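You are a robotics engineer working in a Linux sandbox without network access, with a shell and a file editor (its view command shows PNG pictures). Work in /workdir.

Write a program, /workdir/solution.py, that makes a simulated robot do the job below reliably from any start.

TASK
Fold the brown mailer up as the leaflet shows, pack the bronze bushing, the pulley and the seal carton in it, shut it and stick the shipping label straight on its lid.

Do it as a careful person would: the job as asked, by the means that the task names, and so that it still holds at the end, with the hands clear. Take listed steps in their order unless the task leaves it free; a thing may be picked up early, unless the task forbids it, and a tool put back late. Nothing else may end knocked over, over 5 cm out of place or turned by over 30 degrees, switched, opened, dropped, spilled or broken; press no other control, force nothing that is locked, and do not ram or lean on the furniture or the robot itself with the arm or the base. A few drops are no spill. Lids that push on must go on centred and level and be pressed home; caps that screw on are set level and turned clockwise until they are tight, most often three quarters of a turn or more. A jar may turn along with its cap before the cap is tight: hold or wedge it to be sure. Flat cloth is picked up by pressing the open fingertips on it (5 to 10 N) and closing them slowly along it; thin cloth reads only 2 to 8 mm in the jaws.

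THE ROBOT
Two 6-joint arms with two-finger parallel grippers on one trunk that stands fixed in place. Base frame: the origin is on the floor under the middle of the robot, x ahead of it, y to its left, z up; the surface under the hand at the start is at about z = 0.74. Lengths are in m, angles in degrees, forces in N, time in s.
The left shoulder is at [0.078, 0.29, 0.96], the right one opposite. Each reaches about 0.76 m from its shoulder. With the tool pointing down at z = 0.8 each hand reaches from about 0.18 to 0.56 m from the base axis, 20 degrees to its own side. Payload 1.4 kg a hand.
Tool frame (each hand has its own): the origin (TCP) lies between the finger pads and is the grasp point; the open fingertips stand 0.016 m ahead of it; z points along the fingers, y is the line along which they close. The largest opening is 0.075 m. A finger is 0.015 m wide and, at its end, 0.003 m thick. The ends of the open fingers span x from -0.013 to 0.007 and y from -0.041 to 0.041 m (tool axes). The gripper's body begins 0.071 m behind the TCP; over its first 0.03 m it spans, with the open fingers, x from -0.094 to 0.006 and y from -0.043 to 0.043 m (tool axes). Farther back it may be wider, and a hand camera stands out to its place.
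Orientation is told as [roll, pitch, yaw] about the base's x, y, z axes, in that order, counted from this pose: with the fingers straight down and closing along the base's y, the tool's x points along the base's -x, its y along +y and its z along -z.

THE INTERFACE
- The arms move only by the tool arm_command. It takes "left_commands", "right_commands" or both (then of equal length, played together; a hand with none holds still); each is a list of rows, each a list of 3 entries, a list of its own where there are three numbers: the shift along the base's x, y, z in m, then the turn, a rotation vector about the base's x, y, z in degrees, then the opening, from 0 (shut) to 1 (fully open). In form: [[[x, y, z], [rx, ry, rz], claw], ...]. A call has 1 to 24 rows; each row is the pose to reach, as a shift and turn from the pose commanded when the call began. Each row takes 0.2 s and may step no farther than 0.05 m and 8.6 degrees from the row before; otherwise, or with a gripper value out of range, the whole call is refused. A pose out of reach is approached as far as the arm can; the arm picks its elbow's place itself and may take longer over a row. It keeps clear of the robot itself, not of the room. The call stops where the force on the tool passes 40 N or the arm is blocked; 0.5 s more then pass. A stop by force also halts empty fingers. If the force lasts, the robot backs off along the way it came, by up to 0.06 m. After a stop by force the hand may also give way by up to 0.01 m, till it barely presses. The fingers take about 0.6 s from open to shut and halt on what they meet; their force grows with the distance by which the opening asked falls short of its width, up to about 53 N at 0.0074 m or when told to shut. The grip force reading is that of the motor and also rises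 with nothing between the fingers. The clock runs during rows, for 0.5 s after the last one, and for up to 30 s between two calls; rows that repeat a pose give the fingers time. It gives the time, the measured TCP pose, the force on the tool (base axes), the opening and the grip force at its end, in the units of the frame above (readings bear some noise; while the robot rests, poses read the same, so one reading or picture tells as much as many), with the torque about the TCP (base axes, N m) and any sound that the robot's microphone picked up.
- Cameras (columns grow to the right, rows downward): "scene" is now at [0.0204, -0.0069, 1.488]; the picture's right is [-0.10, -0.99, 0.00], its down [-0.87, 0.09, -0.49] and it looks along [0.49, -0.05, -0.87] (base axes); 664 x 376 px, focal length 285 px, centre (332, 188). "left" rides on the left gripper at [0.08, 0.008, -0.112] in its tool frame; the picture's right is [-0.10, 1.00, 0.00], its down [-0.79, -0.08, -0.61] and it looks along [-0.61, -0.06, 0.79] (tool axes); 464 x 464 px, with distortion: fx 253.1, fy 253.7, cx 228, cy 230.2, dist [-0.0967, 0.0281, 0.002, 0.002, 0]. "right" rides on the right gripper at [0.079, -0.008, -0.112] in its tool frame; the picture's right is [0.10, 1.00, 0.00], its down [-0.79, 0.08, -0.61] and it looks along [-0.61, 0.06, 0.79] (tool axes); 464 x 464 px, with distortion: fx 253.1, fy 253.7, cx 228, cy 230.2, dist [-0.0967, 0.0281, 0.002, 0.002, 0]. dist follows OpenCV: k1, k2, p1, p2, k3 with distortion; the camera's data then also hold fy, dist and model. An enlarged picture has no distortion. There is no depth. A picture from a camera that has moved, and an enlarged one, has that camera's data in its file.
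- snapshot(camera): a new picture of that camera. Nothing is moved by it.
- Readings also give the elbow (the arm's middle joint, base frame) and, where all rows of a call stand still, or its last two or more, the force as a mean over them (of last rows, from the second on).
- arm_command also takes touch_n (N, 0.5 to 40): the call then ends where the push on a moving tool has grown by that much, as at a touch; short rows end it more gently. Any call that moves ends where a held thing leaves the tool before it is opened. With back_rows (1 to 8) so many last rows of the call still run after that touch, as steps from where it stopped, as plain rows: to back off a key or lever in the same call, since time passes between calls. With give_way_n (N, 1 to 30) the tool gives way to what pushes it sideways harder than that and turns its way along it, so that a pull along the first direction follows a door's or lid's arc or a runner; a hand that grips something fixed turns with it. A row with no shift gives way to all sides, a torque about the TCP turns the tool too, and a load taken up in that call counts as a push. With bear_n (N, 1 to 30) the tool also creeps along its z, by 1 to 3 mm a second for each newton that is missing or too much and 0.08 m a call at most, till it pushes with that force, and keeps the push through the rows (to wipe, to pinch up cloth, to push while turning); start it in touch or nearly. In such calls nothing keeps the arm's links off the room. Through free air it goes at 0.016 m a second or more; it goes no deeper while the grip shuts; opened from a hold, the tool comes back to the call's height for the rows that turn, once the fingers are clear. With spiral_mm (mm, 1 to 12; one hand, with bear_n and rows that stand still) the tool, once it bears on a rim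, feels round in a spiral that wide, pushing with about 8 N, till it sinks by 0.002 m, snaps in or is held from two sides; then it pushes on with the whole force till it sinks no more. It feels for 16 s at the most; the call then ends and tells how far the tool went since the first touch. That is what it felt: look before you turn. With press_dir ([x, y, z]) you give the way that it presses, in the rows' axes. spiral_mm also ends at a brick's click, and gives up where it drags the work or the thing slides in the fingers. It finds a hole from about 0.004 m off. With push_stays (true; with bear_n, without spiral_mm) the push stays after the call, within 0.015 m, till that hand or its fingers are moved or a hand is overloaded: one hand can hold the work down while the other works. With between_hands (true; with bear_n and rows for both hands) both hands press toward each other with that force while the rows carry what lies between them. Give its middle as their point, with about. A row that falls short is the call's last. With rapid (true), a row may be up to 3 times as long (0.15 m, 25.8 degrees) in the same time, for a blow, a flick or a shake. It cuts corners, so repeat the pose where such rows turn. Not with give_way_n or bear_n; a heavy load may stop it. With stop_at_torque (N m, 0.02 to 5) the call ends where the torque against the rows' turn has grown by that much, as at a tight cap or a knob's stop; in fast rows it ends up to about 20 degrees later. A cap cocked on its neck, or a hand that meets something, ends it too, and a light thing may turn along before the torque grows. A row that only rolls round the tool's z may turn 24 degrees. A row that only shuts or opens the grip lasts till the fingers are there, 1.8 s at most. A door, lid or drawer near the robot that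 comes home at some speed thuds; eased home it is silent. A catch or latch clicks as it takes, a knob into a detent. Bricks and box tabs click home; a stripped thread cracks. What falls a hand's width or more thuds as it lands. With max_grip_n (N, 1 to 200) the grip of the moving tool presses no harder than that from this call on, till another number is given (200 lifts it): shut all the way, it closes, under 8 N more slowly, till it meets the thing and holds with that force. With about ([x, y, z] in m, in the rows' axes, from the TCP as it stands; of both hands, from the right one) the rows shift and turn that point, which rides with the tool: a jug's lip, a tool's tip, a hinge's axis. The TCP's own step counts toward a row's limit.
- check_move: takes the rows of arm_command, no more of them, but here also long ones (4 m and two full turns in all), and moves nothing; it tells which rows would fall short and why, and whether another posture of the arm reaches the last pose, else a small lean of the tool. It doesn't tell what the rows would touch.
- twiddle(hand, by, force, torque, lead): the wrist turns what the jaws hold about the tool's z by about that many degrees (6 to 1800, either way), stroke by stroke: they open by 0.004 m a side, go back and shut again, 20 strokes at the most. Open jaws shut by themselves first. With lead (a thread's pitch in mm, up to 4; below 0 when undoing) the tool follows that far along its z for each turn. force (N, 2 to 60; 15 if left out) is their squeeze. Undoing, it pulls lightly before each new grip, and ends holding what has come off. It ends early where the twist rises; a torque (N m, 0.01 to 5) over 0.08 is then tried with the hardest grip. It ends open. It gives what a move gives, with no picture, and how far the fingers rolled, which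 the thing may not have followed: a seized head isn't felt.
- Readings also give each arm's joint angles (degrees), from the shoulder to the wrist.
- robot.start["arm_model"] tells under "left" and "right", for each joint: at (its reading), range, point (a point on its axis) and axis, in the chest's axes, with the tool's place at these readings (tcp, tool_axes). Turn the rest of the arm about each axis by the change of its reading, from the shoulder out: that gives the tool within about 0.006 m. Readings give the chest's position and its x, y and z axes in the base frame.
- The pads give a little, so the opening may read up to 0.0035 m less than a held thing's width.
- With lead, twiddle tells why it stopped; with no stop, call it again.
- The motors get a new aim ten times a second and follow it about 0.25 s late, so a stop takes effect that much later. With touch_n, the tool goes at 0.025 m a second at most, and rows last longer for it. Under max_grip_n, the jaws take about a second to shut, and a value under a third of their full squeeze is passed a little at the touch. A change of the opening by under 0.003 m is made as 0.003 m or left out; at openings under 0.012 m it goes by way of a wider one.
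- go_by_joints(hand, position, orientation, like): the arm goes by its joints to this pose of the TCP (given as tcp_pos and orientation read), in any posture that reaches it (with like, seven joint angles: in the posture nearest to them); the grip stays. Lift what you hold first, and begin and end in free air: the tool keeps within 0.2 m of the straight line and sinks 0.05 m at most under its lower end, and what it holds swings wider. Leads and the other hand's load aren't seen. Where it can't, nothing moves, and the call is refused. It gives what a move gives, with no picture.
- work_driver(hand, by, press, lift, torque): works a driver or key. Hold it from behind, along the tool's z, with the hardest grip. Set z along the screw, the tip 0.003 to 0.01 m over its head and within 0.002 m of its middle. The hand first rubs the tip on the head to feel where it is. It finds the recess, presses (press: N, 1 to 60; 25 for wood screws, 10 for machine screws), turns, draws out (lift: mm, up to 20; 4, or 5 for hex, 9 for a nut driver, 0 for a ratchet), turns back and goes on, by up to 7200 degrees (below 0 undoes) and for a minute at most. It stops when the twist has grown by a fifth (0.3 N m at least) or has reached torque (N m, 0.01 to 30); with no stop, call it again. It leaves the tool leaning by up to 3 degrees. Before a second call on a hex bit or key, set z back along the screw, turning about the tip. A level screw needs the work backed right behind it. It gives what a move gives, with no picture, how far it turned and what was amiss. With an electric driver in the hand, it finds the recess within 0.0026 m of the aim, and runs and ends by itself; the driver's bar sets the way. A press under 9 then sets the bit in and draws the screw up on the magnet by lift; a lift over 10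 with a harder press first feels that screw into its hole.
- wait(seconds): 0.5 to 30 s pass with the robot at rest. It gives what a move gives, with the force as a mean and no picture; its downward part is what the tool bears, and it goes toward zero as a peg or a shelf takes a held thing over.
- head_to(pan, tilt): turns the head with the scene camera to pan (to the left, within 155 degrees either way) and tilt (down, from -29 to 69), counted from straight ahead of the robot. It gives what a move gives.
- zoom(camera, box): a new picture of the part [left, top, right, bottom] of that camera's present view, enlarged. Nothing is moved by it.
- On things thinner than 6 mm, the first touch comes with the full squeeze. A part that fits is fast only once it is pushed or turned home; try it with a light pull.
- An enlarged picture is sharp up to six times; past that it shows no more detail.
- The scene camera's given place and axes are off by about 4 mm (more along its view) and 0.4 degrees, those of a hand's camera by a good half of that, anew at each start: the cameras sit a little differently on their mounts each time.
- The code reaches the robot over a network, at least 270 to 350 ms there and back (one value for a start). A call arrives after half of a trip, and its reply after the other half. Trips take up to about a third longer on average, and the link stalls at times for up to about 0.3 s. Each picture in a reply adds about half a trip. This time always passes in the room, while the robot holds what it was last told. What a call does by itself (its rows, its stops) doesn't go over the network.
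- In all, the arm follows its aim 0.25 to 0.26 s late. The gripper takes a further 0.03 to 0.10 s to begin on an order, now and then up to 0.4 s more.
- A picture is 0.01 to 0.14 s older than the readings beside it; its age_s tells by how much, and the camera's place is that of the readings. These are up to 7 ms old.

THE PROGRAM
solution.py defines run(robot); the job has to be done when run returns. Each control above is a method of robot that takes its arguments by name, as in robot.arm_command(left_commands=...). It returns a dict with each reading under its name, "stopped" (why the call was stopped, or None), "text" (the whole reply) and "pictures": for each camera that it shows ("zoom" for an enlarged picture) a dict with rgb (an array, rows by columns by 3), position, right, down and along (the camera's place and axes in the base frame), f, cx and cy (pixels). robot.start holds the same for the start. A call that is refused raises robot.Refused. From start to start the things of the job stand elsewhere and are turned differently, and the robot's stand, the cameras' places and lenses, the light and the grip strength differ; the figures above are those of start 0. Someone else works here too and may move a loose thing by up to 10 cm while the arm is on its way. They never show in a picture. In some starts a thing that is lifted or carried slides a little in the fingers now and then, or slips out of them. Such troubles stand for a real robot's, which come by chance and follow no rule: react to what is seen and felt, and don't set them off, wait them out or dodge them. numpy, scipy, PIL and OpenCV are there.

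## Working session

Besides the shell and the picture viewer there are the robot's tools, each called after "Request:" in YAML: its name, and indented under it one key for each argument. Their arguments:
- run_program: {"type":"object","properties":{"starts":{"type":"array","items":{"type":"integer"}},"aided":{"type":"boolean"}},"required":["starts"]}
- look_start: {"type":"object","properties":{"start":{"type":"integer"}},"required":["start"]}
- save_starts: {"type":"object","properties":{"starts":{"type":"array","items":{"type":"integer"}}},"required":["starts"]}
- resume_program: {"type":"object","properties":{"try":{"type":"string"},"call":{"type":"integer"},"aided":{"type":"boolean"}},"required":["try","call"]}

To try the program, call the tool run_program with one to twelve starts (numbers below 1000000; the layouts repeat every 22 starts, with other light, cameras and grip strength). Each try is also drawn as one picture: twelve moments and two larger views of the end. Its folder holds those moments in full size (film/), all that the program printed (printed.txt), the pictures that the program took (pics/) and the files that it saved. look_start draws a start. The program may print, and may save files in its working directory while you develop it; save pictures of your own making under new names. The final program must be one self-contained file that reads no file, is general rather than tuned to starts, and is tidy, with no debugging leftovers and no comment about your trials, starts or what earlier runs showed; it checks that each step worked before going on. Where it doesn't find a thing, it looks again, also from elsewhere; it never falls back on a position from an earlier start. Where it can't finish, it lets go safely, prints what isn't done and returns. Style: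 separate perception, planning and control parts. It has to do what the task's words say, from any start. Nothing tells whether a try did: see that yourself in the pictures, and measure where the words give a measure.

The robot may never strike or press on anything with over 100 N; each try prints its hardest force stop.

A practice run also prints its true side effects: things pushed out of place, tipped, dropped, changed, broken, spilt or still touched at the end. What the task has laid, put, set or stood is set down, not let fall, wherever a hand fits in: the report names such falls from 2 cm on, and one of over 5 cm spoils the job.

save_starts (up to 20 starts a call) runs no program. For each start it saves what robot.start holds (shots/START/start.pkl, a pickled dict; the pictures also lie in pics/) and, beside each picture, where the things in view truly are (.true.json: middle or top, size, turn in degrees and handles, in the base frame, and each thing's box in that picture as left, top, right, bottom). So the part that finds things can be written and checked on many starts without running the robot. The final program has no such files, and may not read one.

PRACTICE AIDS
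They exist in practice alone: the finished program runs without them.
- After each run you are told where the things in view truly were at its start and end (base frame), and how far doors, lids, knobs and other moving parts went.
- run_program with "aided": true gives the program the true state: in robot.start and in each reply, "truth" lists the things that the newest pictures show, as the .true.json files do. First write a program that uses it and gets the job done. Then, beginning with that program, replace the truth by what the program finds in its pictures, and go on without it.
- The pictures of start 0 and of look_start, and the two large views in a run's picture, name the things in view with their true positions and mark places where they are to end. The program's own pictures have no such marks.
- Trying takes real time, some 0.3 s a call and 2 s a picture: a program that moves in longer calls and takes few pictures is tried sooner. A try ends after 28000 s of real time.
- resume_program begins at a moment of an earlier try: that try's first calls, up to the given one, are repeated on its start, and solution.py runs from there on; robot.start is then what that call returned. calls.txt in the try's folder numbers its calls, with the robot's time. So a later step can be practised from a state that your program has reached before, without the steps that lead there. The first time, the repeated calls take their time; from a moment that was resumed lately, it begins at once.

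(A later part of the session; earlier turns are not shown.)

Request:
run_program:
  starts: [5,8,10,6,12,16,3,19]
  aided: true

```text
start 5: the program ran to its end; ended at 1993 s after 837 calls; force stops 0; side effects: none; picture: runs/107_start5/film.png
truly, at the start (base frame, m): brown mailer middle [0.353, 0.16, 0.741], turned -91.0 degrees; bronze bushing middle [0.293, 0.471, 0.749], turned 61.0 degrees; brown mailer inside top [0.357, 0.16, 0.743], turned -91.0 degrees; pulley middle [0.457, 0.446, 0.748], turned 45.0 degrees; seal carton middle [0.604, 0.357, 0.748], turned 109.0 degrees; shipping label middle [0.375, -0.267, 0.815], turned -94.0 degrees; label feeder middle [0.423, -0.27, 0.777], turned -94.0 degrees; brown mailer left front ear middle [0.274, 0.275, 0.741], turned to -0.0 degrees (shut 90.0, open 0.0); brown mailer left outer wall middle [0.356, 0.285, 0.741], turned to -0.0 degrees (shut 90.0, open 0.0); brown mailer left wall top middle [0.357, 0.32, 0.741], turned to -0.0 degrees (shut 90.0, open 0.0); brown mailer left inner wall middle [0.358, 0.354, 0.741], turned to -0.0 degrees (shut 90.0, open 0.0); brown mailer front wall middle [0.27, 0.162, 0.741], turned to 0.0 degrees (shut 90.0, open 0.0); brown mailer left back ear middle [0.437, 0.271, 0.741], turned to 0.0 degrees (shut 90.0, open 0.0); brown mailer back wall middle [0.436, 0.158, 0.741], turned to -0.0 degrees (shut 90.0, open 0.0); brown mailer right front ear middle [0.269, 0.05, 0.741], turned to -0.0 degrees (shut 90.0, open 0.0); brown mailer left lid wing middle [0.52, 0.261, 0.741], turned to 0.0 degrees (shut 90.0, open 0.0)
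truly, at the end (base frame, m): brown mailer middle [0.4, 0.033, 0.741], turned -88.0 degrees; bronze bushing middle [0.411, 0.088, 0.752], turned 48.0 degrees; shipping label middle [0.402, 0.011, 0.804], turned -89.0 degrees; label feeder middle [0.423, -0.27, 0.777], turned -94.0 degrees; brown mailer left wall top middle [0.397, 0.123, 0.805], turned to 82.4 degrees (shut 90.0, open 0.0); brown mailer left outer wall middle [0.397, 0.127, 0.773], turned to 89.6 degrees (shut 90.0, open 0.0); brown mailer left inner wall middle [0.397, 0.12, 0.775], turned to 96.9 degrees (shut 90.0, open 0.0)
truly, parts that move: brown mailer left front ear turns from 90 (shut) to 0 (open) degrees: -0 at the start, -78.9 to 172 on the way, 89.5 at the end; brown mailer left outer wall turns from 90 (shut) to 0 (open) degrees: -0 at the start, -2.7 to 90.6 on the way, 89.6 at the end; brown mailer left wall top turns from 90 (shut) to 0 (open) degrees: -0 at the start, -0.2 to 98.2 on the way, 82.4 at the end; brown mailer left inner wall turns from 90 (shut) to 0 (open) degrees: -0 at the start, -0 to 110.5 on the way, 96.9 at the end; brown mailer front wall turns from 90 (shut) to 0 (open) degrees: 0 at the start, 0 to 161.6 on the way, 89.3 at the end; brown mailer left back ear turns from 90 (shut) to 0 (open) degrees: 0 at the start, -62.5 to 172 on the way, 89.5 at the end; brown mailer back wall turns from 90 (shut) to 0 (open) degrees: -0 at the start, -0.2 to 157.3 on the way, 91.2 at the end; brown mailer right front ear turns from 90 (shut) to 0 (open) degrees: -0 at the start, -78.9 to 172 on the way, 89.5 at the end

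start 8: the program ran to its end; ended at 2034 s after 885 calls; force stops 0; side effects: none; picture: runs/107_start8/film.png
truly, at the start (base frame, m): brown mailer middle [0.4, 0.042, 0.741], turned -87.0 degrees; bronze bushing middle [0.482, 0.263, 0.749], turned 91.0 degrees; brown mailer inside top [0.404, 0.042, 0.743], turned -87.0 degrees; pulley middle [0.33, 0.369, 0.748], turned -67.0 degrees; seal carton middle [0.436, 0.342, 0.748], turned 1.0 degrees; shipping label middle [0.414, -0.281, 0.815], turned -88.0 degrees; brown mailer left inner wall middle [0.388, 0.235, 0.741], turned to -0.0 degrees (shut 90.0, open 0.0); brown mailer left wall top middle [0.39, 0.201, 0.741], turned to -0.0 degrees (shut 90.0, open 0.0); brown mailer left front ear middle [0.312, 0.149, 0.741], turned to -0.0 degrees (shut 90.0, open 0.0); brown mailer left outer wall middle [0.392, 0.166, 0.741], turned to -0.0 degrees (shut 90.0, open 0.0); brown mailer right front ear middle [0.325, -0.076, 0.741], turned to -0.0 degrees (shut 90.0, open 0.0); brown mailer front wall middle [0.317, 0.037, 0.741], turned to 0.0 degrees (shut 90.0, open 0.0); brown mailer right outer wall middle [0.407, -0.083, 0.741], turned to -0.0 degrees (shut 90.0, open 0.0); brown mailer left back ear middle [0.475, 0.159, 0.741], turned to 0.0 degrees (shut 90.0, open 0.0); brown mailer right wall top middle [0.409, -0.118, 0.741], turned to -0.0 degrees (shut 90.0, open 0.0); brown mailer right inner wall middle [0.411, -0.152, 0.741], turned to -0.0 degrees (shut 90.0, open 0.0)
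truly, at the end (base frame, m): brown mailer middle [0.413, 0.012, 0.741], turned -86.0 degrees; bronze bushing middle [0.422, 0.069, 0.752], turned 114.0 degrees; shipping label middle [0.431, -0.01, 0.833], turned -87.0 degrees; label feeder middle [0.461, -0.279, 0.777], turned -88.0 degrees
truly, parts that move: brown mailer left inner wall turns from 90 (shut) to 0 (open) degrees: -0 at the start, -0 to 110.7 on the way, 97.5 at the end; brown mailer left wall top turns from 90 (shut) to 0 (open) degrees: -0 at the start, -0.7 to 98.1 on the way, 81.8 at the end; brown mailer left front ear turns from 90 (shut) to 0 (open) degrees: -0 at the start, -75.3 to 172 on the way, 89.5 at the end; brown mailer left outer wall turns from 90 (shut) to 0 (open) degrees: -0 at the start, -4.4 to 90.6 on the way, 89.6 at the end; brown mailer right front ear turns from 90 (shut) to 0 (open) degrees: -0 at the start, -75.3 to 172 on the way, 89.5 at the end; brown mailer front wall turns from 90 (shut) to 0 (open) degrees: 0 at the start, 0 to 160.2 on the way, 90.7 at the end; brown mailer right outer wall turns from 90 (shut) to 0 (open) degrees: -0 at the start, -0.1 to 90.9 on the way, 89.6 at the end; brown mailer left back ear turns from 90 (shut) to 0 (open) degrees: 0 at the start, -60.6 to 172 on the way, 89.5 at the end

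start 10: the program ran to its end; ended at 1960 s after 843 calls; force stops 1, the hardest at 40 N; side effects: mp label is still touched; picture: runs/107_start10/film.png
truly, at the start (base frame, m): brown mailer middle [0.492, 0.094, 0.741], turned -76.0 degrees; bronze bushing middle [0.465, 0.484, 0.749], turned 74.0 degrees; brown mailer inside top [0.496, 0.095, 0.743], turned -76.0 degrees; pulley middle [0.456, 0.389, 0.748], turned -90.0 degrees; seal carton middle [0.572, 0.316, 0.748], turned 110.0 degrees; brown mailer right front ear middle [0.441, -0.036, 0.741], turned to -0.0 degrees (shut 90.0, open 0.0); brown mailer front wall middle [0.412, 0.073, 0.741], turned to 0.0 degrees (shut 90.0, open 0.0); brown mailer left front ear middle [0.385, 0.182, 0.741], turned to -0.0 degrees (shut 90.0, open 0.0); brown mailer right outer wall middle [0.523, -0.028, 0.741], turned to -0.0 degrees (shut 90.0, open 0.0); brown mailer right wall top middle [0.532, -0.061, 0.741], turned to -0.0 degrees (shut 90.0, open 0.0); brown mailer right inner wall middle [0.54, -0.094, 0.741], turned to -0.0 degrees (shut 90.0, open 0.0); brown mailer left outer wall middle [0.461, 0.215, 0.741], turned to -0.0 degrees (shut 90.0, open 0.0); brown mailer right back ear middle [0.599, 0.005, 0.741], turned to 0.0 degrees (shut 90.0, open 0.0); brown mailer left wall top middle [0.453, 0.248, 0.741], turned to -0.0 degrees (shut 90.0, open 0.0); brown mailer back wall middle [0.573, 0.114, 0.741], turned to -0.0 degrees (shut 90.0, open 0.0); brown mailer left inner wall middle [0.444, 0.281, 0.741], turned to -0.0 degrees (shut 90.0, open 0.0)
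truly, at the end (base frame, m): brown mailer middle [0.449, 0.031, 0.741], turned -94.0 degrees; bronze bushing middle [0.457, 0.083, 0.752], turned 58.0 degrees; shipping label middle [0.454, 0.013, 0.81], turned -97.0 degrees; brown mailer lid middle [0.449, 0.031, 0.808], turned to 85.0 degrees (shut 90.0, open 0.0); brown mailer tuck flap middle [0.384, 0.035, 0.788], turned to 59.5 degrees (shut 90.0, open 0.0); brown mailer front wall middle [0.398, 0.034, 0.773], turned to 90.9 degrees (shut 90.0, open 0.0); brown mailer back wall middle [0.5, 0.028, 0.773], turned to 91.2 degrees (shut 90.0, open 0.0); brown mailer right lid wing middle [0.443, -0.048, 0.785], turned to 96.4 degrees (shut 90.0, open 0.0); brown mailer right wall top middle [0.443, -0.059, 0.805], turned to 80.9 degrees (shut 90.0, open 0.0); brown mailer right inner wall middle [0.443, -0.055, 0.775], turned to 98.3 degrees (shut 90.0, open 0.0); brown mailer right outer wall middle [0.443, -0.062, 0.773], turned to 89.6 degrees (shut 90.0, open 0.0); brown mailer left wall top middle [0.455, 0.121, 0.805], turned to 81.0 degrees (shut 90.0, open 0.0); label feeder middle [0.619, -0.236, 0.777], turned -80.0 degrees; leaflet middle [0.859, -0.006, 0.873], turned -101.0 degrees
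truly, parts that move: brown mailer right front ear turns from 90 (shut) to 0 (open) degrees: -0 at the start, -78.9 to 172 on the way, 89.5 at the end; brown mailer front wall turns from 90 (shut) to 0 (open) degrees: 0 at the start, 0 to 161.5 on the way, 90.9 at the end; brown mailer left front ear turns from 90 (shut) to 0 (open) degrees: -0 at the start, -78.9 to 172 on the way, 89.5 at the end; brown mailer right outer wall turns from 90 (shut) to 0 (open) degrees: -0 at the start, -0.1 to 90.6 on the way, 89.6 at the end; brown mailer right wall top turns from 90 (shut) to 0 (open) degrees: -0 at the start, -0.5 to 98.1 on the way, 80.9 at the end; brown mailer right inner wall turns from 90 (shut) to 0 (open) degrees: -0 at the start, -0 to 110.6 on the way, 98.3 at the end; brown mailer left outer wall turns from 90 (shut) to 0 (open) degrees: -0 at the start, -0.1 to 90.6 on the way, 89.6 at the end; brown mailer right back ear turns from 90 (shut) to 0 (open) degrees: 0 at the start, -69.4 to 172 on the way, 89.5 at the end

start 6: the program ran to its end; ended at 1435 s after 610 calls; force stops 0; side effects: none; picture: runs/107_start6/film.png
truly, at the start (base frame, m): brown mailer middle [0.545, 0.021, 0.741], turned 80.0 degrees; bronze bushing middle [0.336, 0.26, 0.749], turned -6.0 degrees; brown mailer inside top [0.541, 0.022, 0.743], turned 80.0 degrees; pulley middle [0.624, 0.361, 0.748], turned 3.0 degrees; seal carton middle [0.437, 0.252, 0.748], turned 59.0 degrees; shipping label middle [0.448, -0.389, 0.815], turned -59.0 degrees; brown mailer right lid wing middle [0.401, 0.153, 0.741], turned to 0.0 degrees (shut 90.0, open 0.0); brown mailer left lid wing middle [0.365, -0.054, 0.741], turned to 0.0 degrees (shut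 90.0, open 0.0); brown mailer tuck flap middle [0.307, 0.063, 0.741], turned to -0.0 degrees (shut 90.0, open 0.0); brown mailer left back ear middle [0.446, -0.076, 0.741], turned to 0.0 degrees (shut 90.0, open 0.0); brown mailer lid middle [0.383, 0.049, 0.741], turned to -0.0 degrees (shut 90.0, open 0.0); brown mailer right back ear middle [0.484, 0.146, 0.741], turned to 0.0 degrees (shut 90.0, open 0.0); brown mailer back wall middle [0.463, 0.036, 0.741], turned to -0.0 degrees (shut 90.0, open 0.0); brown mailer left wall top middle [0.518, -0.136, 0.741], turned to -0.0 degrees (shut 90.0, open 0.0); brown mailer left inner wall middle [0.512, -0.17, 0.741], turned to -0.0 degrees (shut 90.0, open 0.0); brown mailer left outer wall middle [0.524, -0.102, 0.741], turned to -0.0 degrees (shut 90.0, open 0.0)
truly, at the end (base frame, m): brown mailer middle [0.392, 0.029, 0.741], turned -90.0 degrees; bronze bushing middle [0.401, 0.532, 0.749], turned 44.0 degrees; brown mailer inside top [0.396, 0.029, 0.743], turned -90.0 degrees; pulley middle [0.316, 0.53, 0.748], turned 86.0 degrees; seal carton middle [0.475, 0.501, 0.748], turned 163.0 degrees; shipping label middle [0.448, -0.389, 0.815], turned -59.0 degrees; label feeder middle [0.489, -0.365, 0.777], turned -59.0 degrees; brown mailer left lid wing middle [0.462, 0.134, 0.851], turned to 1.2 degrees (shut 90.0, open 0.0); brown mailer left wall top middle [0.393, 0.119, 0.805], turned to 81.9 degrees (shut 90.0, open 0.0); brown mailer left outer wall middle [0.393, 0.122, 0.773], turned to 89.6 degrees (shut 90.0, open 0.0); brown mailer left inner wall middle [0.393, 0.115, 0.775], turned to 97.4 degrees (shut 90.0, open 0.0)
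truly, parts that move: brown mailer right lid wing turns from 90 (shut) to 0 (open) degrees: 0 at the start, 0 to 1.3 on the way, 1.1 at the end; brown mailer left lid wing turns from 90 (shut) to 0 (open) degrees: 0 at the start, 0 to 5.7 on the way, 1.2 at the end; brown mailer tuck flap turns from 90 (shut) to 0 (open) degrees: -0 at the start, -0 to 54.5 on the way, 22.6 at the end; brown mailer left back ear turns from 90 (shut) to 0 (open) degrees: 0 at the start, -63.2 to 172 on the way, 89.5 at the end; brown mailer lid turns from 90 (shut) to 0 (open) degrees: -0 at the start, -38.5 to 12.2 on the way, -19.7 at the end; brown mailer right back ear turns from 90 (shut) to 0 (open) degrees: 0 at the start, -36.8 to 172 on the way, 89.5 at the end; brown mailer back wall turns from 90 (shut) to 0 (open) degrees: -0 at the start, -0 to 157.4 on the way, 89.4 at the end; brown mailer left wall top turns from 90 (shut) to 0 (open) degrees: -0 at the start, -0.7 to 98.6 on the way, 81.9 at the end

start 12: the program ran to its end; ended at 402 s after 187 calls; force stops 0; side effects: none; picture: runs/107_start12/film.png
truly, at the start (base frame, m): brown mailer middle [0.36, -0.035, 0.741], turned 145.0 degrees; bronze bushing middle [0.378, 0.181, 0.749], turned 32.0 degrees; brown mailer inside top [0.357, -0.039, 0.743], turned 145.0 degrees; pulley middle [0.43, 0.25, 0.748], turned -78.0 degrees; seal carton middle [0.493, 0.11, 0.748], turned 172.0 degrees; shipping label middle [0.379, -0.43, 0.815], turned -58.0 degrees; brown mailer back wall middle [0.312, -0.103, 0.741], turned to -0.0 degrees (shut 90.0, open 0.0); brown mailer right front ear middle [0.315, 0.096, 0.741], turned to -0.0 degrees (shut 90.0, open 0.0); brown mailer lid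 middle [0.265, -0.17, 0.741], turned to -0.0 degrees (shut 90.0, open 0.0); brown mailer right outer wall middle [0.257, 0.036, 0.741], turned to -0.0 degrees (shut 90.0, open 0.0); brown mailer right wall top middle [0.229, 0.057, 0.741], turned to -0.0 degrees (shut 90.0, open 0.0); brown mailer right back ear middle [0.221, -0.037, 0.741], turned to 0.0 degrees (shut 90.0, open 0.0); brown mailer left back ear middle [0.405, -0.167, 0.741], turned to 0.0 degrees (shut 90.0, open 0.0); brown mailer right inner wall middle [0.201, 0.076, 0.741], turned to -0.0 degrees (shut 90.0, open 0.0); brown mailer front wall middle [0.407, 0.032, 0.741], turned to 0.0 degrees (shut 90.0, open 0.0); brown mailer right lid wing middle [0.179, -0.109, 0.741], turned to 0.0 degrees (shut 90.0, open 0.0)
truly, at the end (base frame, m): brown mailer middle [0.357, -0.033, 0.742], turned 145.0 degrees; bronze bushing middle [0.409, 0.532, 0.749], turned 80.0 degrees; brown mailer inside top [0.355, -0.036, 0.743], turned 145.0 degrees; pulley middle [0.322, 0.516, 0.748], turned -26.0 degrees; seal carton middle [0.498, 0.487, 0.748], turned 54.0 degrees; shipping label middle [0.379, -0.43, 0.815], turned -58.0 degrees; label feeder middle [0.42, -0.404, 0.777], turned -58.0 degrees; brown mailer tuck flap middle [0.22, -0.232, 0.742], turned to 0.0 degrees (shut 90.0, open 0.0); brown mailer left lid wing middle [0.351, -0.228, 0.742], turned to 0.0 degrees (shut 90.0, open 0.0); brown mailer lid middle [0.264, -0.168, 0.742], turned to -0.0 degrees (shut 90.0, open 0.0); brown mailer left back ear middle [0.404, -0.164, 0.742], turned to 0.0 degrees (shut 90.0, open 0.0)
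truly, parts that move: brown mailer back wall turns from 90 (shut) to 0 (open) degrees: -0 at the start, -0 to -0 on the way, 0 at the end; brown mailer right front ear turns from 90 (shut) to 0 (open) degrees: -0 at the start, -0 to -0 on the way, 0 at the end; brown mailer lid turns from 90 (shut) to 0 (open) degrees: -0 at the start, -0 to -0 on the way, -0 at the end; brown mailer right outer wall turns from 90 (shut) to 0 (open) degrees: -0 at the start, -0 to -0 on the way, 0 at the end; brown mailer right wall top turns from 90 (shut) to 0 (open) degrees: -0 at the start, -0 to -0 on the way, -0 at the end; brown mailer right back ear turns from 90 (shut) to 0 (open) degrees: 0 at the start, 0 to 0 on the way, 0 at the end; brown mailer left back ear turns from 90 (shut) to 0 (open) degrees: 0 at the start, 0 to 0 on the way, 0 at the end; brown mailer right inner wall turns from 90 (shut) to 0 (open) degrees: -0 at the start, -0 to -0 on the way, -0 at the end

start 16: the program ran to its end; ended at 2016 s after 880 calls; force stops 1, the hardest at 41 N; side effects: none; picture: runs/107_start16/film.png
truly, at the start (base frame, m): brown mailer middle [0.431, 0.008, 0.741], turned -136.0 degrees; bronze bushing middle [0.496, 0.224, 0.749], turned -100.0 degrees; brown mailer inside top [0.434, 0.005, 0.743], turned -136.0 degrees; pulley middle [0.417, 0.299, 0.748], turned -156.0 degrees; seal carton middle [0.623, 0.241, 0.748], turned -107.0 degrees; shipping label middle [0.607, -0.302, 0.815], turned -93.0 degrees; brown mailer front wall middle [0.373, 0.067, 0.741], turned to 0.0 degrees (shut 90.0, open 0.0); brown mailer left front ear middle [0.455, 0.145, 0.741], turned to -0.0 degrees (shut 90.0, open 0.0); brown mailer right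 front ear middle [0.294, -0.013, 0.741], turned to -0.0 degrees (shut 90.0, open 0.0); brown mailer left outer wall middle [0.521, 0.095, 0.741], turned to -0.0 degrees (shut 90.0, open 0.0); brown mailer right outer wall middle [0.342, -0.08, 0.741], turned to -0.0 degrees (shut 90.0, open 0.0); brown mailer left wall top middle [0.546, 0.119, 0.741], turned to -0.0 degrees (shut 90.0, open 0.0); brown mailer right inner wall middle [0.293, -0.128, 0.741], turned to -0.0 degrees (shut 90.0, open 0.0); brown mailer right lid wing middle [0.471, -0.183, 0.741], turned to 0.0 degrees (shut 90.0, open 0.0); brown mailer right wall top middle [0.317, -0.104, 0.741], turned to -0.0 degrees (shut 90.0, open 0.0); brown mailer left inner wall middle [0.57, 0.143, 0.741], turned to -0.0 degrees (shut 90.0, open 0.0)
truly, at the end (base frame, m): brown mailer middle [0.44, 0.051, 0.741], turned -96.0 degrees; bronze bushing middle [0.444, 0.106, 0.752], turned -89.0 degrees; shipping label middle [0.425, 0.031, 0.853], turned -97.0 degrees; brown mailer left wall top middle [0.449, 0.14, 0.805], turned to 82.7 degrees (shut 90.0, open 0.0); brown mailer left lid wing middle [0.445, 0.131, 0.815], turned to 94.4 degrees (shut 90.0, open 0.0)
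truly, parts that move: brown mailer front wall turns from 90 (shut) to 0 (open) degrees: 0 at the start, 0 to 161.7 on the way, 90.6 at the end; brown mailer left front ear turns from 90 (shut) to 0 (open) degrees: -0 at the start, -78.9 to 172 on the way, 89.5 at the end; brown mailer right front ear turns from 90 (shut) to 0 (open) degrees: -0 at the start, -78.9 to 172 on the way, 89.5 at the end; brown mailer left outer wall turns from 90 (shut) to 0 (open) degrees: -0 at the start, -4 to 90.6 on the way, 89.6 at the end; brown mailer right outer wall turns from 90 (shut) to 0 (open) degrees: -0 at the start, -0.4 to 90.6 on the way, 89.6 at the end; brown mailer left wall top turns from 90 (shut) to 0 (open) degrees: -0 at the start, -0.5 to 97.9 on the way, 82.7 at the end; brown mailer right inner wall turns from 90 (shut) to 0 (open) degrees: -0 at the start, -0 to 110.8 on the way, 98.5 at the end; brown mailer right lid wing turns from 90 (shut) to 0 (open) degrees: 0 at the start, 0 to 172 on the way, 93.4 at the end

start 3: the program ran to its end; ended at 396 s after 189 calls; force stops 0; side effects: none; picture: runs/107_start3/film.png
truly, at the start (base frame, m): brown mailer middle [0.338, -0.002, 0.741], turned -105.0 degrees; bronze bushing middle [0.548, 0.393, 0.749], turned -131.0 degrees; brown mailer inside top [0.342, -0.003, 0.743], turned -105.0 degrees; pulley middle [0.503, 0.249, 0.748], turned -151.0 degrees; seal carton middle [0.418, 0.375, 0.748], turned 86.0 degrees; shipping label middle [0.408, -0.379, 0.815], turned -92.0 degrees; brown mailer right front ear middle [0.23, -0.089, 0.741], turned to -0.0 degrees (shut 90.0, open 0.0); brown mailer right outer wall middle [0.305, -0.122, 0.741], turned to -0.0 degrees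 (shut 90.0, open 0.0); brown mailer front wall middle [0.258, 0.02, 0.741], turned to 0.0 degrees (shut 90.0, open 0.0); brown mailer right wall top middle [0.296, -0.156, 0.741], turned to -0.0 degrees (shut 90.0, open 0.0); brown mailer right inner wall middle [0.287, -0.188, 0.741], turned to -0.0 degrees (shut 90.0, open 0.0); brown mailer right back ear middle [0.387, -0.132, 0.741], turned to 0.0 degrees (shut 90.0, open 0.0); brown mailer back wall middle [0.418, -0.023, 0.741], turned to -0.0 degrees (shut 90.0, open 0.0); brown mailer left inner wall middle [0.389, 0.185, 0.741], turned to -0.0 degrees (shut 90.0, open 0.0); brown mailer left wall top middle [0.38, 0.153, 0.741], turned to -0.0 degrees (shut 90.0, open 0.0); brown mailer left front ear middle [0.289, 0.129, 0.741], turned to -0.0 degrees (shut 90.0, open 0.0)
truly, at the end (base frame, m): brown mailer middle [0.338, -0.003, 0.742], turned -104.0 degrees; bronze bushing middle [0.548, 0.393, 0.749], turned -131.0 degrees; brown mailer inside top [0.342, -0.004, 0.743], turned -104.0 degrees; pulley middle [0.403, 0.527, 0.748], turned -120.0 degrees; seal carton middle [0.313, 0.541, 0.748], turned 163.0 degrees; shipping label middle [0.408, -0.379, 0.815], turned -92.0 degrees; label feeder middle [0.456, -0.38, 0.777], turned -92.0 degrees; brown mailer right inner wall middle [0.29, -0.191, 0.742], turned to -0.0 degrees (shut 90.0, open 0.0); brown mailer left inner wall middle [0.386, 0.185, 0.742], turned to -0.0 degrees (shut 90.0, open 0.0); brown mailer right wall top middle [0.298, -0.158, 0.742], turned to 0.0 degrees (shut 90.0, open 0.0); brown mailer left wall top middle [0.377, 0.152, 0.742], turned to 0.0 degrees (shut 90.0, open 0.0); brown mailer left front ear middle [0.286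, 0.126, 0.742], turned to 0.0 degrees (shut 90.0, open 0.0); brown mailer right outer wall middle [0.307, -0.124, 0.742], turned to 0.0 degrees (shut 90.0, open 0.0)
truly, parts that move: brown mailer right front ear turns from 90 (shut) to 0 (open) degrees: -0 at the start, -0 to -0 on the way, 0 at the end; brown mailer right outer wall turns from 90 (shut) to 0 (open) degrees: -0 at the start, -0 to -0 on the way, 0 at the end; brown mailer front wall turns from 90 (shut) to 0 (open) degrees: 0 at the start, 0 to 0 on the way, 0 at the end; brown mailer right wall top turns from 90 (shut) to 0 (open) degrees: -0 at the start, -0 to -0 on the way, 0 at the end; brown mailer right inner wall turns from 90 (shut) to 0 (open) degrees: -0 at the start, -0 to -0 on the way, -0 at the end; brown mailer right back ear turns from 90 (shut) to 0 (open) degrees: 0 at the start, 0 to 0 on the way, 0 at the end; brown mailer back wall turns from 90 (shut) to 0 (open) degrees: -0 at the start, -0 to -0 on the way, 0 at the end; brown mailer left inner wall turns from 90 (shut) to 0 (open) degrees: -0 at the start, -0 to -0 on the way, -0 at the end

start 19: the program ran to its end; ended at 371 s after 161 calls; force stops 0; side effects: none; picture: runs/107_start19/film.png
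truly, at the start (base frame, m): brown mailer middle [0.489, 0.12, 0.741], turned 126.0 degrees; bronze bushing middle [0.366, 0.439, 0.749], turned -31.0 degrees; brown mailer inside top [0.486, 0.117, 0.743], turned 126.0 degrees; pulley middle [0.501, 0.417, 0.748], turned 103.0 degrees; seal carton middle [0.691, 0.348, 0.748], turned -111.0 degrees; shipping label middle [0.601, -0.137, 0.815], turned -124.0 degrees; brown mailer tuck flap middle [0.294, -0.024, 0.741], turned to -0.0 degrees (shut 90.0, open 0.0); brown mailer lid middle [0.356, 0.022, 0.741], turned to -0.0 degrees (shut 90.0, open 0.0); brown mailer right lid wing middle [0.294, 0.107, 0.741], turned to 0.0 degrees (shut 90.0, open 0.0); brown mailer back wall middle [0.422, 0.07, 0.741], turned to -0.0 degrees (shut 90.0, open 0.0); brown mailer left lid wing middle [0.419, -0.062, 0.741], turned to 0.0 degrees (shut 90.0, open 0.0); brown mailer right inner wall middle [0.374, 0.276, 0.741], turned to -0.0 degrees (shut 90.0, open 0.0); brown mailer right back ear middle [0.356, 0.162, 0.741], turned to 0.0 degrees (shut 90.0, open 0.0); brown mailer right wall top middle [0.394, 0.248, 0.741], turned to -0.0 degrees (shut 90.0, open 0.0); brown mailer right outer wall middle [0.415, 0.22, 0.741], turned to -0.0 degrees (shut 90.0, open 0.0); brown mailer left back ear middle [0.49, -0.019, 0.741], turned to 0.0 degrees (shut 90.0, open 0.0)
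truly, at the end (base frame, m): brown mailer middle [0.396, 0.115, 0.742], turned -131.0 degrees; bronze bushing middle [0.38, 0.589, 0.749], turned -10.0 degrees; brown mailer inside top [0.399, 0.113, 0.743], turned -131.0 degrees; pulley middle [0.501, 0.417, 0.748], turned 103.0 degrees; seal carton middle [0.322, 0.53, 0.748], turned 36.0 degrees; shipping label middle [0.601, -0.137, 0.815], turned -124.0 degrees; brown mailer left front ear middle [0.407, 0.254, 0.742], turned to 0.2 degrees (shut 90.0, open 0.0); brown mailer front wall middle [0.333, 0.169, 0.741], turned to 0.0 degrees (shut 90.0, open 0.0); brown mailer left inner wall middle [0.522, 0.262, 0.742], turned to 0.0 degrees (shut 90.0, open 0.0); brown mailer left wall top middle [0.5, 0.236, 0.742], turned to 0.0 degrees (shut 90.0, open 0.0); brown mailer left outer wall middle [0.477, 0.21, 0.742], turned to 0.0 degrees (shut 90.0, open 0.0)
truly, parts that move: brown mailer tuck flap turns from 90 (shut) to 0 (open) degrees: -0 at the start, -0 to 0.1 on the way, 0.1 at the end; brown mailer lid turns from 90 (shut) to 0 (open) degrees: -0 at the start, -0 to -0 on the way, 0 at the end; brown mailer right lid wing turns from 90 (shut) to 0 (open) degrees: 0 at the start, 0 to 0.2 on the way, 0.2 at the end; brown mailer back wall turns from 90 (shut) to 0 (open) degrees: -0 at the start, -0 to -0 on the way, -0 at the end; brown mailer left lid wing turns from 90 (shut) to 0 (open) degrees: 0 at the start, 0 to 0.1 on the way, 0.1 at the end; brown mailer right inner wall turns from 90 (shut) to 0 (open) degrees: -0 at the start, -0 to -0 on the way, -0 at the end; brown mailer right back ear turns from 90 (shut) to 0 (open) degrees: 0 at the start, 0 to 0.3 on the way, 0.3 at the end;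 brown mailer right wall top turns from 90 (shut) to 0 (open) degrees: -0 at the start, -0 to -0 on the way, -0 at the end
```

```bash
cd /workdir && for s in 5 8 10 6 12 16 3 19; do echo "== $s"; cat runs/107_start$s/printed.txt | tail -12; done; cat dev/lg.sh; cat dev/tr.sh
```

```text
== 5
== 8
== 10
== 6
== 12
== 16
== 3
== 19
#!/bin/bash
# dev/lg.sh RUN START [FROM] [TO]: condensed log
cd /workdir; grep -v "stops so far': [^,]*}$\|stops so far': '[^']*'}$" runs/$1_start$2/log.txt | awk -v a=${3:-0} -v b=${4:-9999} '{ if (match($0,/#[0-9]+/)) n=substr($0,RSTART+1,RLENGTH-1)+0; if (n>=a && n<=b) print }' | grep -v "glance p[0-9]* [0-9]*s ([-0-9,]*) d([-0-9]*,[-0-9]*,-*[01]) *$\|spot .* q0\.[789]\|hand .* q0\.[789]\|carry lean\|plan left z .-*0.0, -*0.0" | cut -c1-${W:-200}
#!/bin/bash
# dev/tr.sh RUN START FROM TO: trace
cd /workdir; awk -F'#' -v a=$3 -v b=$4 '$2+0>=a && $2+0<=b' runs/$1_start$2/trace.txt | cut -c1-${W:-170}
```

View /workdir/runs/107_start8/film.png

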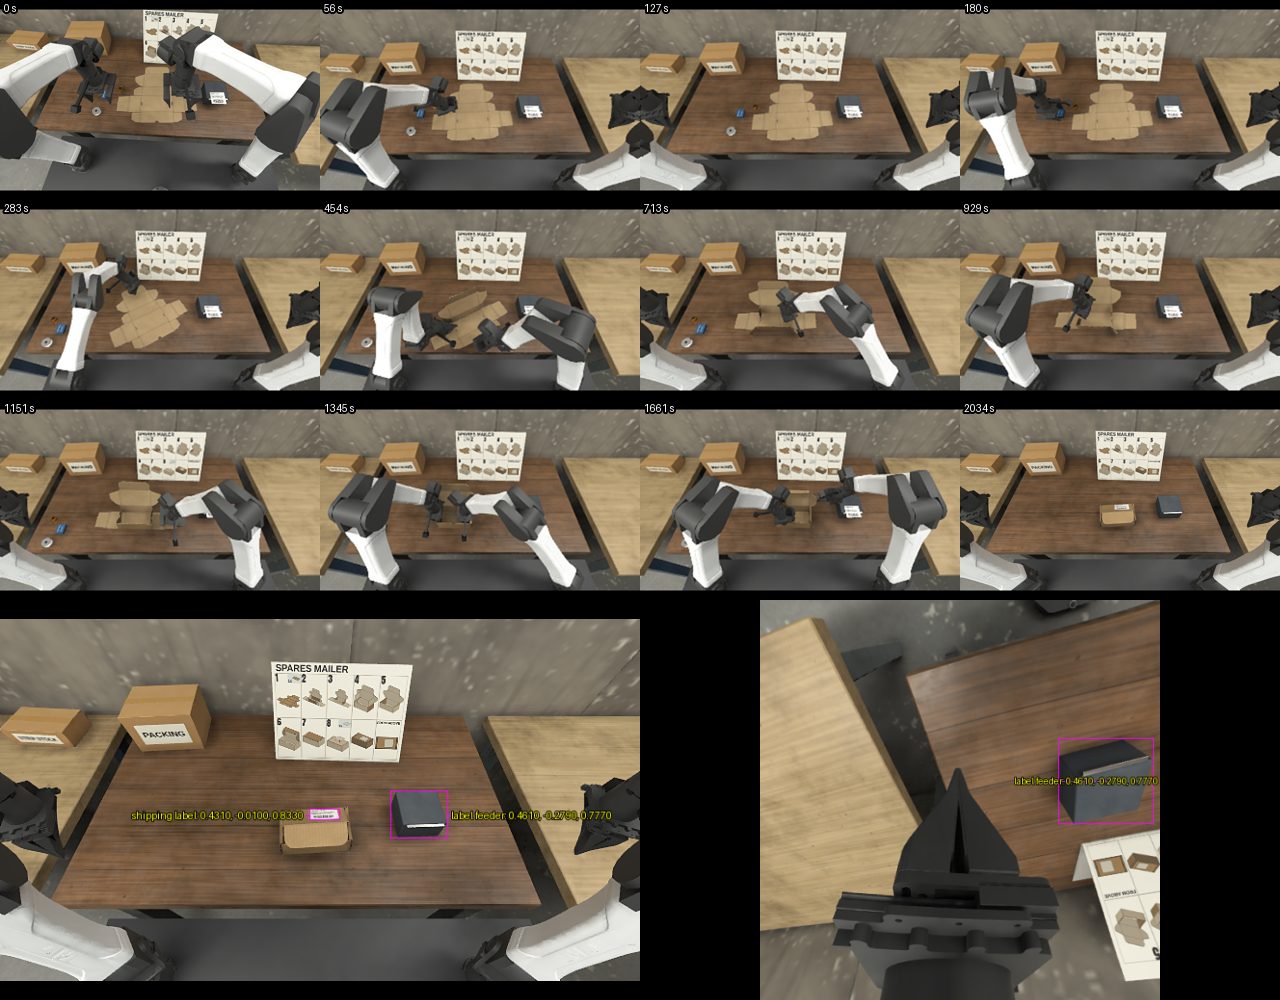

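```bash
cd /workdir && for s in 5 8 10 6 12 16 3 19; do echo "== $s"; grep -i "trouble\|Stopped\|Traceback\|error\|folded, packed" runs/107_start$s/log.txt | cut -c1-220; done
```

```text
== 5
!! Trouble with the left front ear: the left hand is held up
  #489 EXTRA {'stopped': 'stopped in row 4 (left hand): the held thing left the tool; the commanded pose is now the measured one'}
  #751 EXTRA {'stopped': 'stopped in row 3 (left hand): the held thing left the tool; the commanded pose is now the measured one'}
== 8
!! Trouble with the left front ear: the left hand is held up
    #477 EXTRA {'stopped': 'stopped in row 2 (right hand): the held thing left the tool; the commanded pose is now the measured one'}
== 10
!! Trouble with the left front ear: the left hand is held up
  #454 EXTRA {'stopped': 'stopped in row 4 (left hand): the force on the tool passed its limit at 40 N (the readings are from after the stop); the commanded pose is now the measured one'}
!! Trouble with the right side wall: stopped in row 4 (left hand): the force on the tool passed its limit at 40 N (the readings are from after the stop); the commanded pose is now the measured one
  #523 EXTRA {'stopped': 'stopped in row 4 (left hand): the held thing left the tool; the commanded pose is now the measured one'}
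== 6
!! Trouble with dragging the blank: right hand out of reach, approached as far as the arm can: row 6 (row 6: the arm would meet the robot's body; short by 0.02 m and 2.0 degrees)
  #190 EXTRA {'stopped': 'stopped in row 2 (left hand): the held thing left the tool; the commanded pose is now the measured one'}
  #555 EXTRA {'stopped': 'stopped in row 4 (left hand): the held thing left the tool; the commanded pose is now the measured one'}
!! Trouble with the tuck flap: the right hand has no room for its work
!! Trouble with the tuck flap: the right hand has no room for its work
!! Trouble with the tuck flap: the right hand has no room for its work
== 12
!! Trouble with dragging the blank: right hand out of reach, approached as far as the arm can: row 3 (row 3: the arm would meet the robot's body; short by 0.013 m and 2.0 degrees)
!! Trouble with dragging the blank: right hand out of reach, approached as far as the arm can: row 3 (row 3: the arm would meet the robot's body; short by 0.012 m and 1.0 degrees)
!! Trouble with dragging the blank: right hand out of reach, approached as far as the arm can: row 3 (row 3: the arm would meet the robot's body; short by 0.013 m and 2.0 degrees)
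!! Trouble with dragging the blank: right hand out of reach, approached as far as the arm can: row 3 (row 3: the arm would meet the robot's body; short by 0.012 m and 2.0 degrees)
!! Trouble with dragging the blank: right hand out of reach, approached as far as the arm can: row 3 (row 3: the arm would meet the robot's body; short by 0.012 m and 1.0 degrees)
== 16
  #160 EXTRA {'stopped': 'stopped in row 12 (left hand): the force on the tool passed its limit at 41 N (the readings are from after the stop); the commanded pose is now the measured one'}
!! Trouble with the front wall: stopped in row 12 (left hand): the force on the tool passed its limit at 41 N (the readings are from after the stop); the commanded pose is now the measured one
    #441 EXTRA {'stopped': 'stopped in row 2 (right hand): the held thing left the tool; the commanded pose is now the measured one'}
    #491 EXTRA {'stopped': 'stopped in row 2 (left hand): the held thing left the tool; the commanded pose is now the measured one'}
  #744 EXTRA {'stopped': 'stopped in row 13 (left hand): the held thing left the tool; the commanded pose is now the measured one', 'heard': 'thud'}
!! Trouble with packing the bronze bushing: stopped in row 13 (left hand): the held thing left the tool; the commanded pose is now the measured one
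== 3
  #82 EXTRA {'stopped': 'stopped in row 6 (left hand): the held thing left the tool; the commanded pose is now the measured one'}
!! Trouble with setting the pulley aside: stopped in row 6 (left hand): the held thing left the tool; the commanded pose is now the measured one
!! Trouble with dragging the blank: right hand out of reach, approached as far as the arm can: row 3 (row 3: the arm would meet the robot's body; short by 0.017 m and 3.0 degrees)
!! Trouble with dragging the blank: right hand out of reach, approached as far as the arm can: row 3 (row 3: the arm would meet the robot's body; short by 0.019 m and 3.0 degrees)
!! Trouble with dragging the blank: right hand out of reach, approached as far as the arm can: row 3 (row 3: the arm would meet the robot's body; short by 0.018 m and 3.0 degrees)
!! Trouble with dragging the blank: right hand out of reach, approached as far as the arm can: row 3 (row 3: the arm would meet the robot's body; short by 0.017 m and 3.0 degrees)
!! Trouble with dragging the blank: right hand out of reach, approached as far as the arm can: row 3 (row 3: the arm would meet the robot's body; short by 0.013 m and 2.0 degrees)
== 19
```

```bash
cd /workdir && W=230 dev/lg.sh 107 8 735 900
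```

```text
  carry take lean 0 put tilt 27 z [0.01, 0.45, -0.89] x [0.3, -0.8, -0.4]
#758 look p120 3s (406,29,-90) d(4,-2,-0)  
#758 > packing the bronze bushing
  carry take lean 0 put tilt 13 z [-0.04, 0.22, -0.97] x [-1.0, -0.0, 0.0]
#783 look p125 2s (406,29,-90) d(4,-3,-0)  
#786 == shutting the lid (2092 s)
#786 > the lid
  plan left z [0.34, 0.16, -0.93] x [-0.9, 0.1, -0.3] cost 1.2
  #808 look p130 1s (403,30,-90) d(3,-3,-1) bw=91 lW=93 l=36 rW=93 tf=76 ERR l+42 tf+25
  #823 look p131 1s (427,22,-88) d(3,-3,0) l=52 tf=63 ERR l+37 tf+37
#824 look p132 1s (427,22,-88) d(3,-3,-0)  ERR l+38 tf+27
#824 == sticking the label on (2194 s)
label at yaw -88 [0, 52, 1] take lean 45 cost 0.4
label at yaw -63 [0, 52, 1] take lean 45 cost 0.4
#824 > taking the label
  label at yaw -88 [0, 52, 1] take lean 45 cost 0.4
  #841 spot shipping label p135 (410,-283,-48) q-0.70 true (236,-488,936,160) tilt 91
#842 look p136 1s (427,22,-88) d(3,-3,-0)  ERR l+38 tf+27
#884 look p140 1s (413,12,-86) d(2,-2,-1) tf=60 ERR l+38 tf+30
#885 spot shipping label p141 (449,-15,54) q-0.08 true (431,-10,833,-87) tilt 37
FAILED the label is not straight on the lid
calls 885 real 2414 s
```

```bash
cd /workdir && cat dev/mont.py | head -40; ls runs/107_start8/pics | tail -30; W=200 dev/tr.sh 107 8 786 824
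```

```text
import sys,pickle,cv2,numpy as np,glob
def lastrun(): return sorted(glob.glob('/workdir/runs/*'),key=lambda s:int(s.split('/')[-1].split('_')[0]))[-1]
def mont(ims,cols=2,w=664,out='/workdir/tmp/a.png'):
    ims=[cv2.resize(i,(w,int(i.shape[0]*w/i.shape[1])),interpolation=cv2.INTER_AREA) if i.shape[1]>w else i for i in ims]
    rows=[]
    for k in range(0,len(ims),cols):
        r=ims[k:k+cols]; H=max(i.shape[0] for i in r)
        r=np.hstack([np.pad(i,((0,H-i.shape[0]),(0,0),(0,0))) for i in r]); rows.append(r)
    W=max(r.shape[1] for r in rows)
    cv2.imwrite(out,np.vstack([np.pad(r,((0,0),(0,W-r.shape[1]),(0,0))) for r in rows]))
if __name__=='__main__':
    a=sys.argv[1:]; cols=int(a[0]); w=int(a[1]); run=lastrun()
    if len(a)>3: run=(glob.glob('/workdir/runs/%s'%a[3])+glob.glob('/workdir/runs/%s_*'%a[3]))[0]
    fs=sorted(f for f in glob.glob(run+'/pics/*.png') if not f.split('/')[-1].startswith('000'))
    idx=eval('list(np.r_[%s])'%a[2]) if len(a)>2 and a[2]!='all' else range(len(fs))
    ims=[]
    for i in idx:
        if i>=len(fs): continue
        im=cv2.imread(fs[i]); cv2.putText(im,str(i),(5,30),0,1,(0,255,255),2); ims.append(im)
    print(run,len(fs)); mont(ims,cols,w)
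847_zoom.json
847_zoom.png
848_zoom.json
848_zoom.png
851_zoom.json
851_zoom.png
871_zoom.json
871_zoom.png
886_zoom.json
886_zoom.png
887_zoom.json
887_zoom.png
888_zoom.json
888_zoom.png
891_right.json
891_right.png
905_zoom.json
905_zoom.png
906_zoom.json
906_zoom.png
908_zoom.json
908_zoom.png
925_zoom.json
925_zoom.png
926_zoom.json
926_zoom.png
948_zoom.json
948_zoom.png
949_zoom.json
949_zoom.png
#788 l [-12 104 211] lag[-2 1 3] F[-3 -5 -2] w58  
#790 l [-11 106 207] lag[2 1 -6] F[1 2 1] w58  
#791 l [-7 110 183] lag[3 0 4] F[0 -0 -0] w58  
#792 l [-3 111 184] lag[-1 -1 4] F[-0 0 -0] w58  
#793 l [0 52 175] lag[-0 -5 -0] F[2 5 2] w58  bw=91 l=3 tf=83
#794 l [0 23 160] lag[-0 -4 -0] F[1 5 2] w58  l=21 tf=85
#795 l [0 0 138] lag[-0 -1 1] F[2 4 3] w58  l=37 tf=87
#796 l [0 -5 112] lag[-0 -4 3] F[-2 -7 1] w58  tf=108
#797 l [1 -2 106] lag[-1 -10 -0] F[1 3 3] w52 (408,29,-90) lW=93 l=35 rW=93 tf=122
#798 l [1 -3 100] lag[-1 -11 -2] F[2 3 3] w50 (407,29,-90) l=39 tf=128
#799 l [1 -4 95] lag[-1 -11 -2] F[1 3 3] w48  l=43 tf=131
#800 l [1 -6 91] lag[-1 -11 -4] F[1 3 4] w48  l=47
#801 l [1 -8 87] lag[-1 -12 -5] F[1 2 3] w48  l=52
#802 l [1 -8 86] lag[-1 -13 -9] F[-1 -2 7] w48  
#803 l [1 -11 82] lag[-1 -14 -7] F[-3 -2 6] w49  l=61 tf=127
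#804 l [-0 -14 81] lag[0 -13 -9] F[-2 -4 10] w53  l=67 tf=120
#805 l [1 -16 84] lag[-1 -11 -4] F[-1 1 2] w53  l=65 tf=117
#806 l [-1 -25 148] lag[1 -3 3] F[-0 1 -1] w52 (403,30,-90) l=36 tf=76
#807 l [-469 -151 218] lag[-4 -1 2] F[-1 1 1] w0  
#810 l [-3 -31 135] lag[2 1 -0] F[-3 -4 0] w0 (400,24,-89) l=46
#811 l [-2 -32 111] lag[3 5 -2] F[-0 -1 4] w0 (415,24,-89) l=63
#812 l [-2 -31 98] lag[3 5 -3] F[-1 -2 3] w0 (421,24,-89) l=71
#813 l [-1 -30 95] lag[2 4 0] F[-1 -2 3] w0 (422,23,-89) l=72
#814 l [2 -25 95] lag[-1 -1 -0] F[-1 -1 2] w0 (427,22,-88) 
#815 l [1 -25 95] lag[-0 -1 -0] F[-1 -2 2] w0  
#816 l [2 -29 85] lag[-0 -1 -2] F[0 -0 3] w0  l=78
#817 l [3 -31 74] lag[-1 -1 1] F[1 -0 6] w0  l=85 tf=64
#818 l [4 -30 73] lag[-1 -3 -7] F[0 0 16] w0  tf=50
#820 l [-2 -37 133] lag[1 -0 3] F[0 1 -2] w0  l=52 tf=63
#822 l [-472 -151 218] lag[1 -1 2] F[-2 3 1] w0  
```

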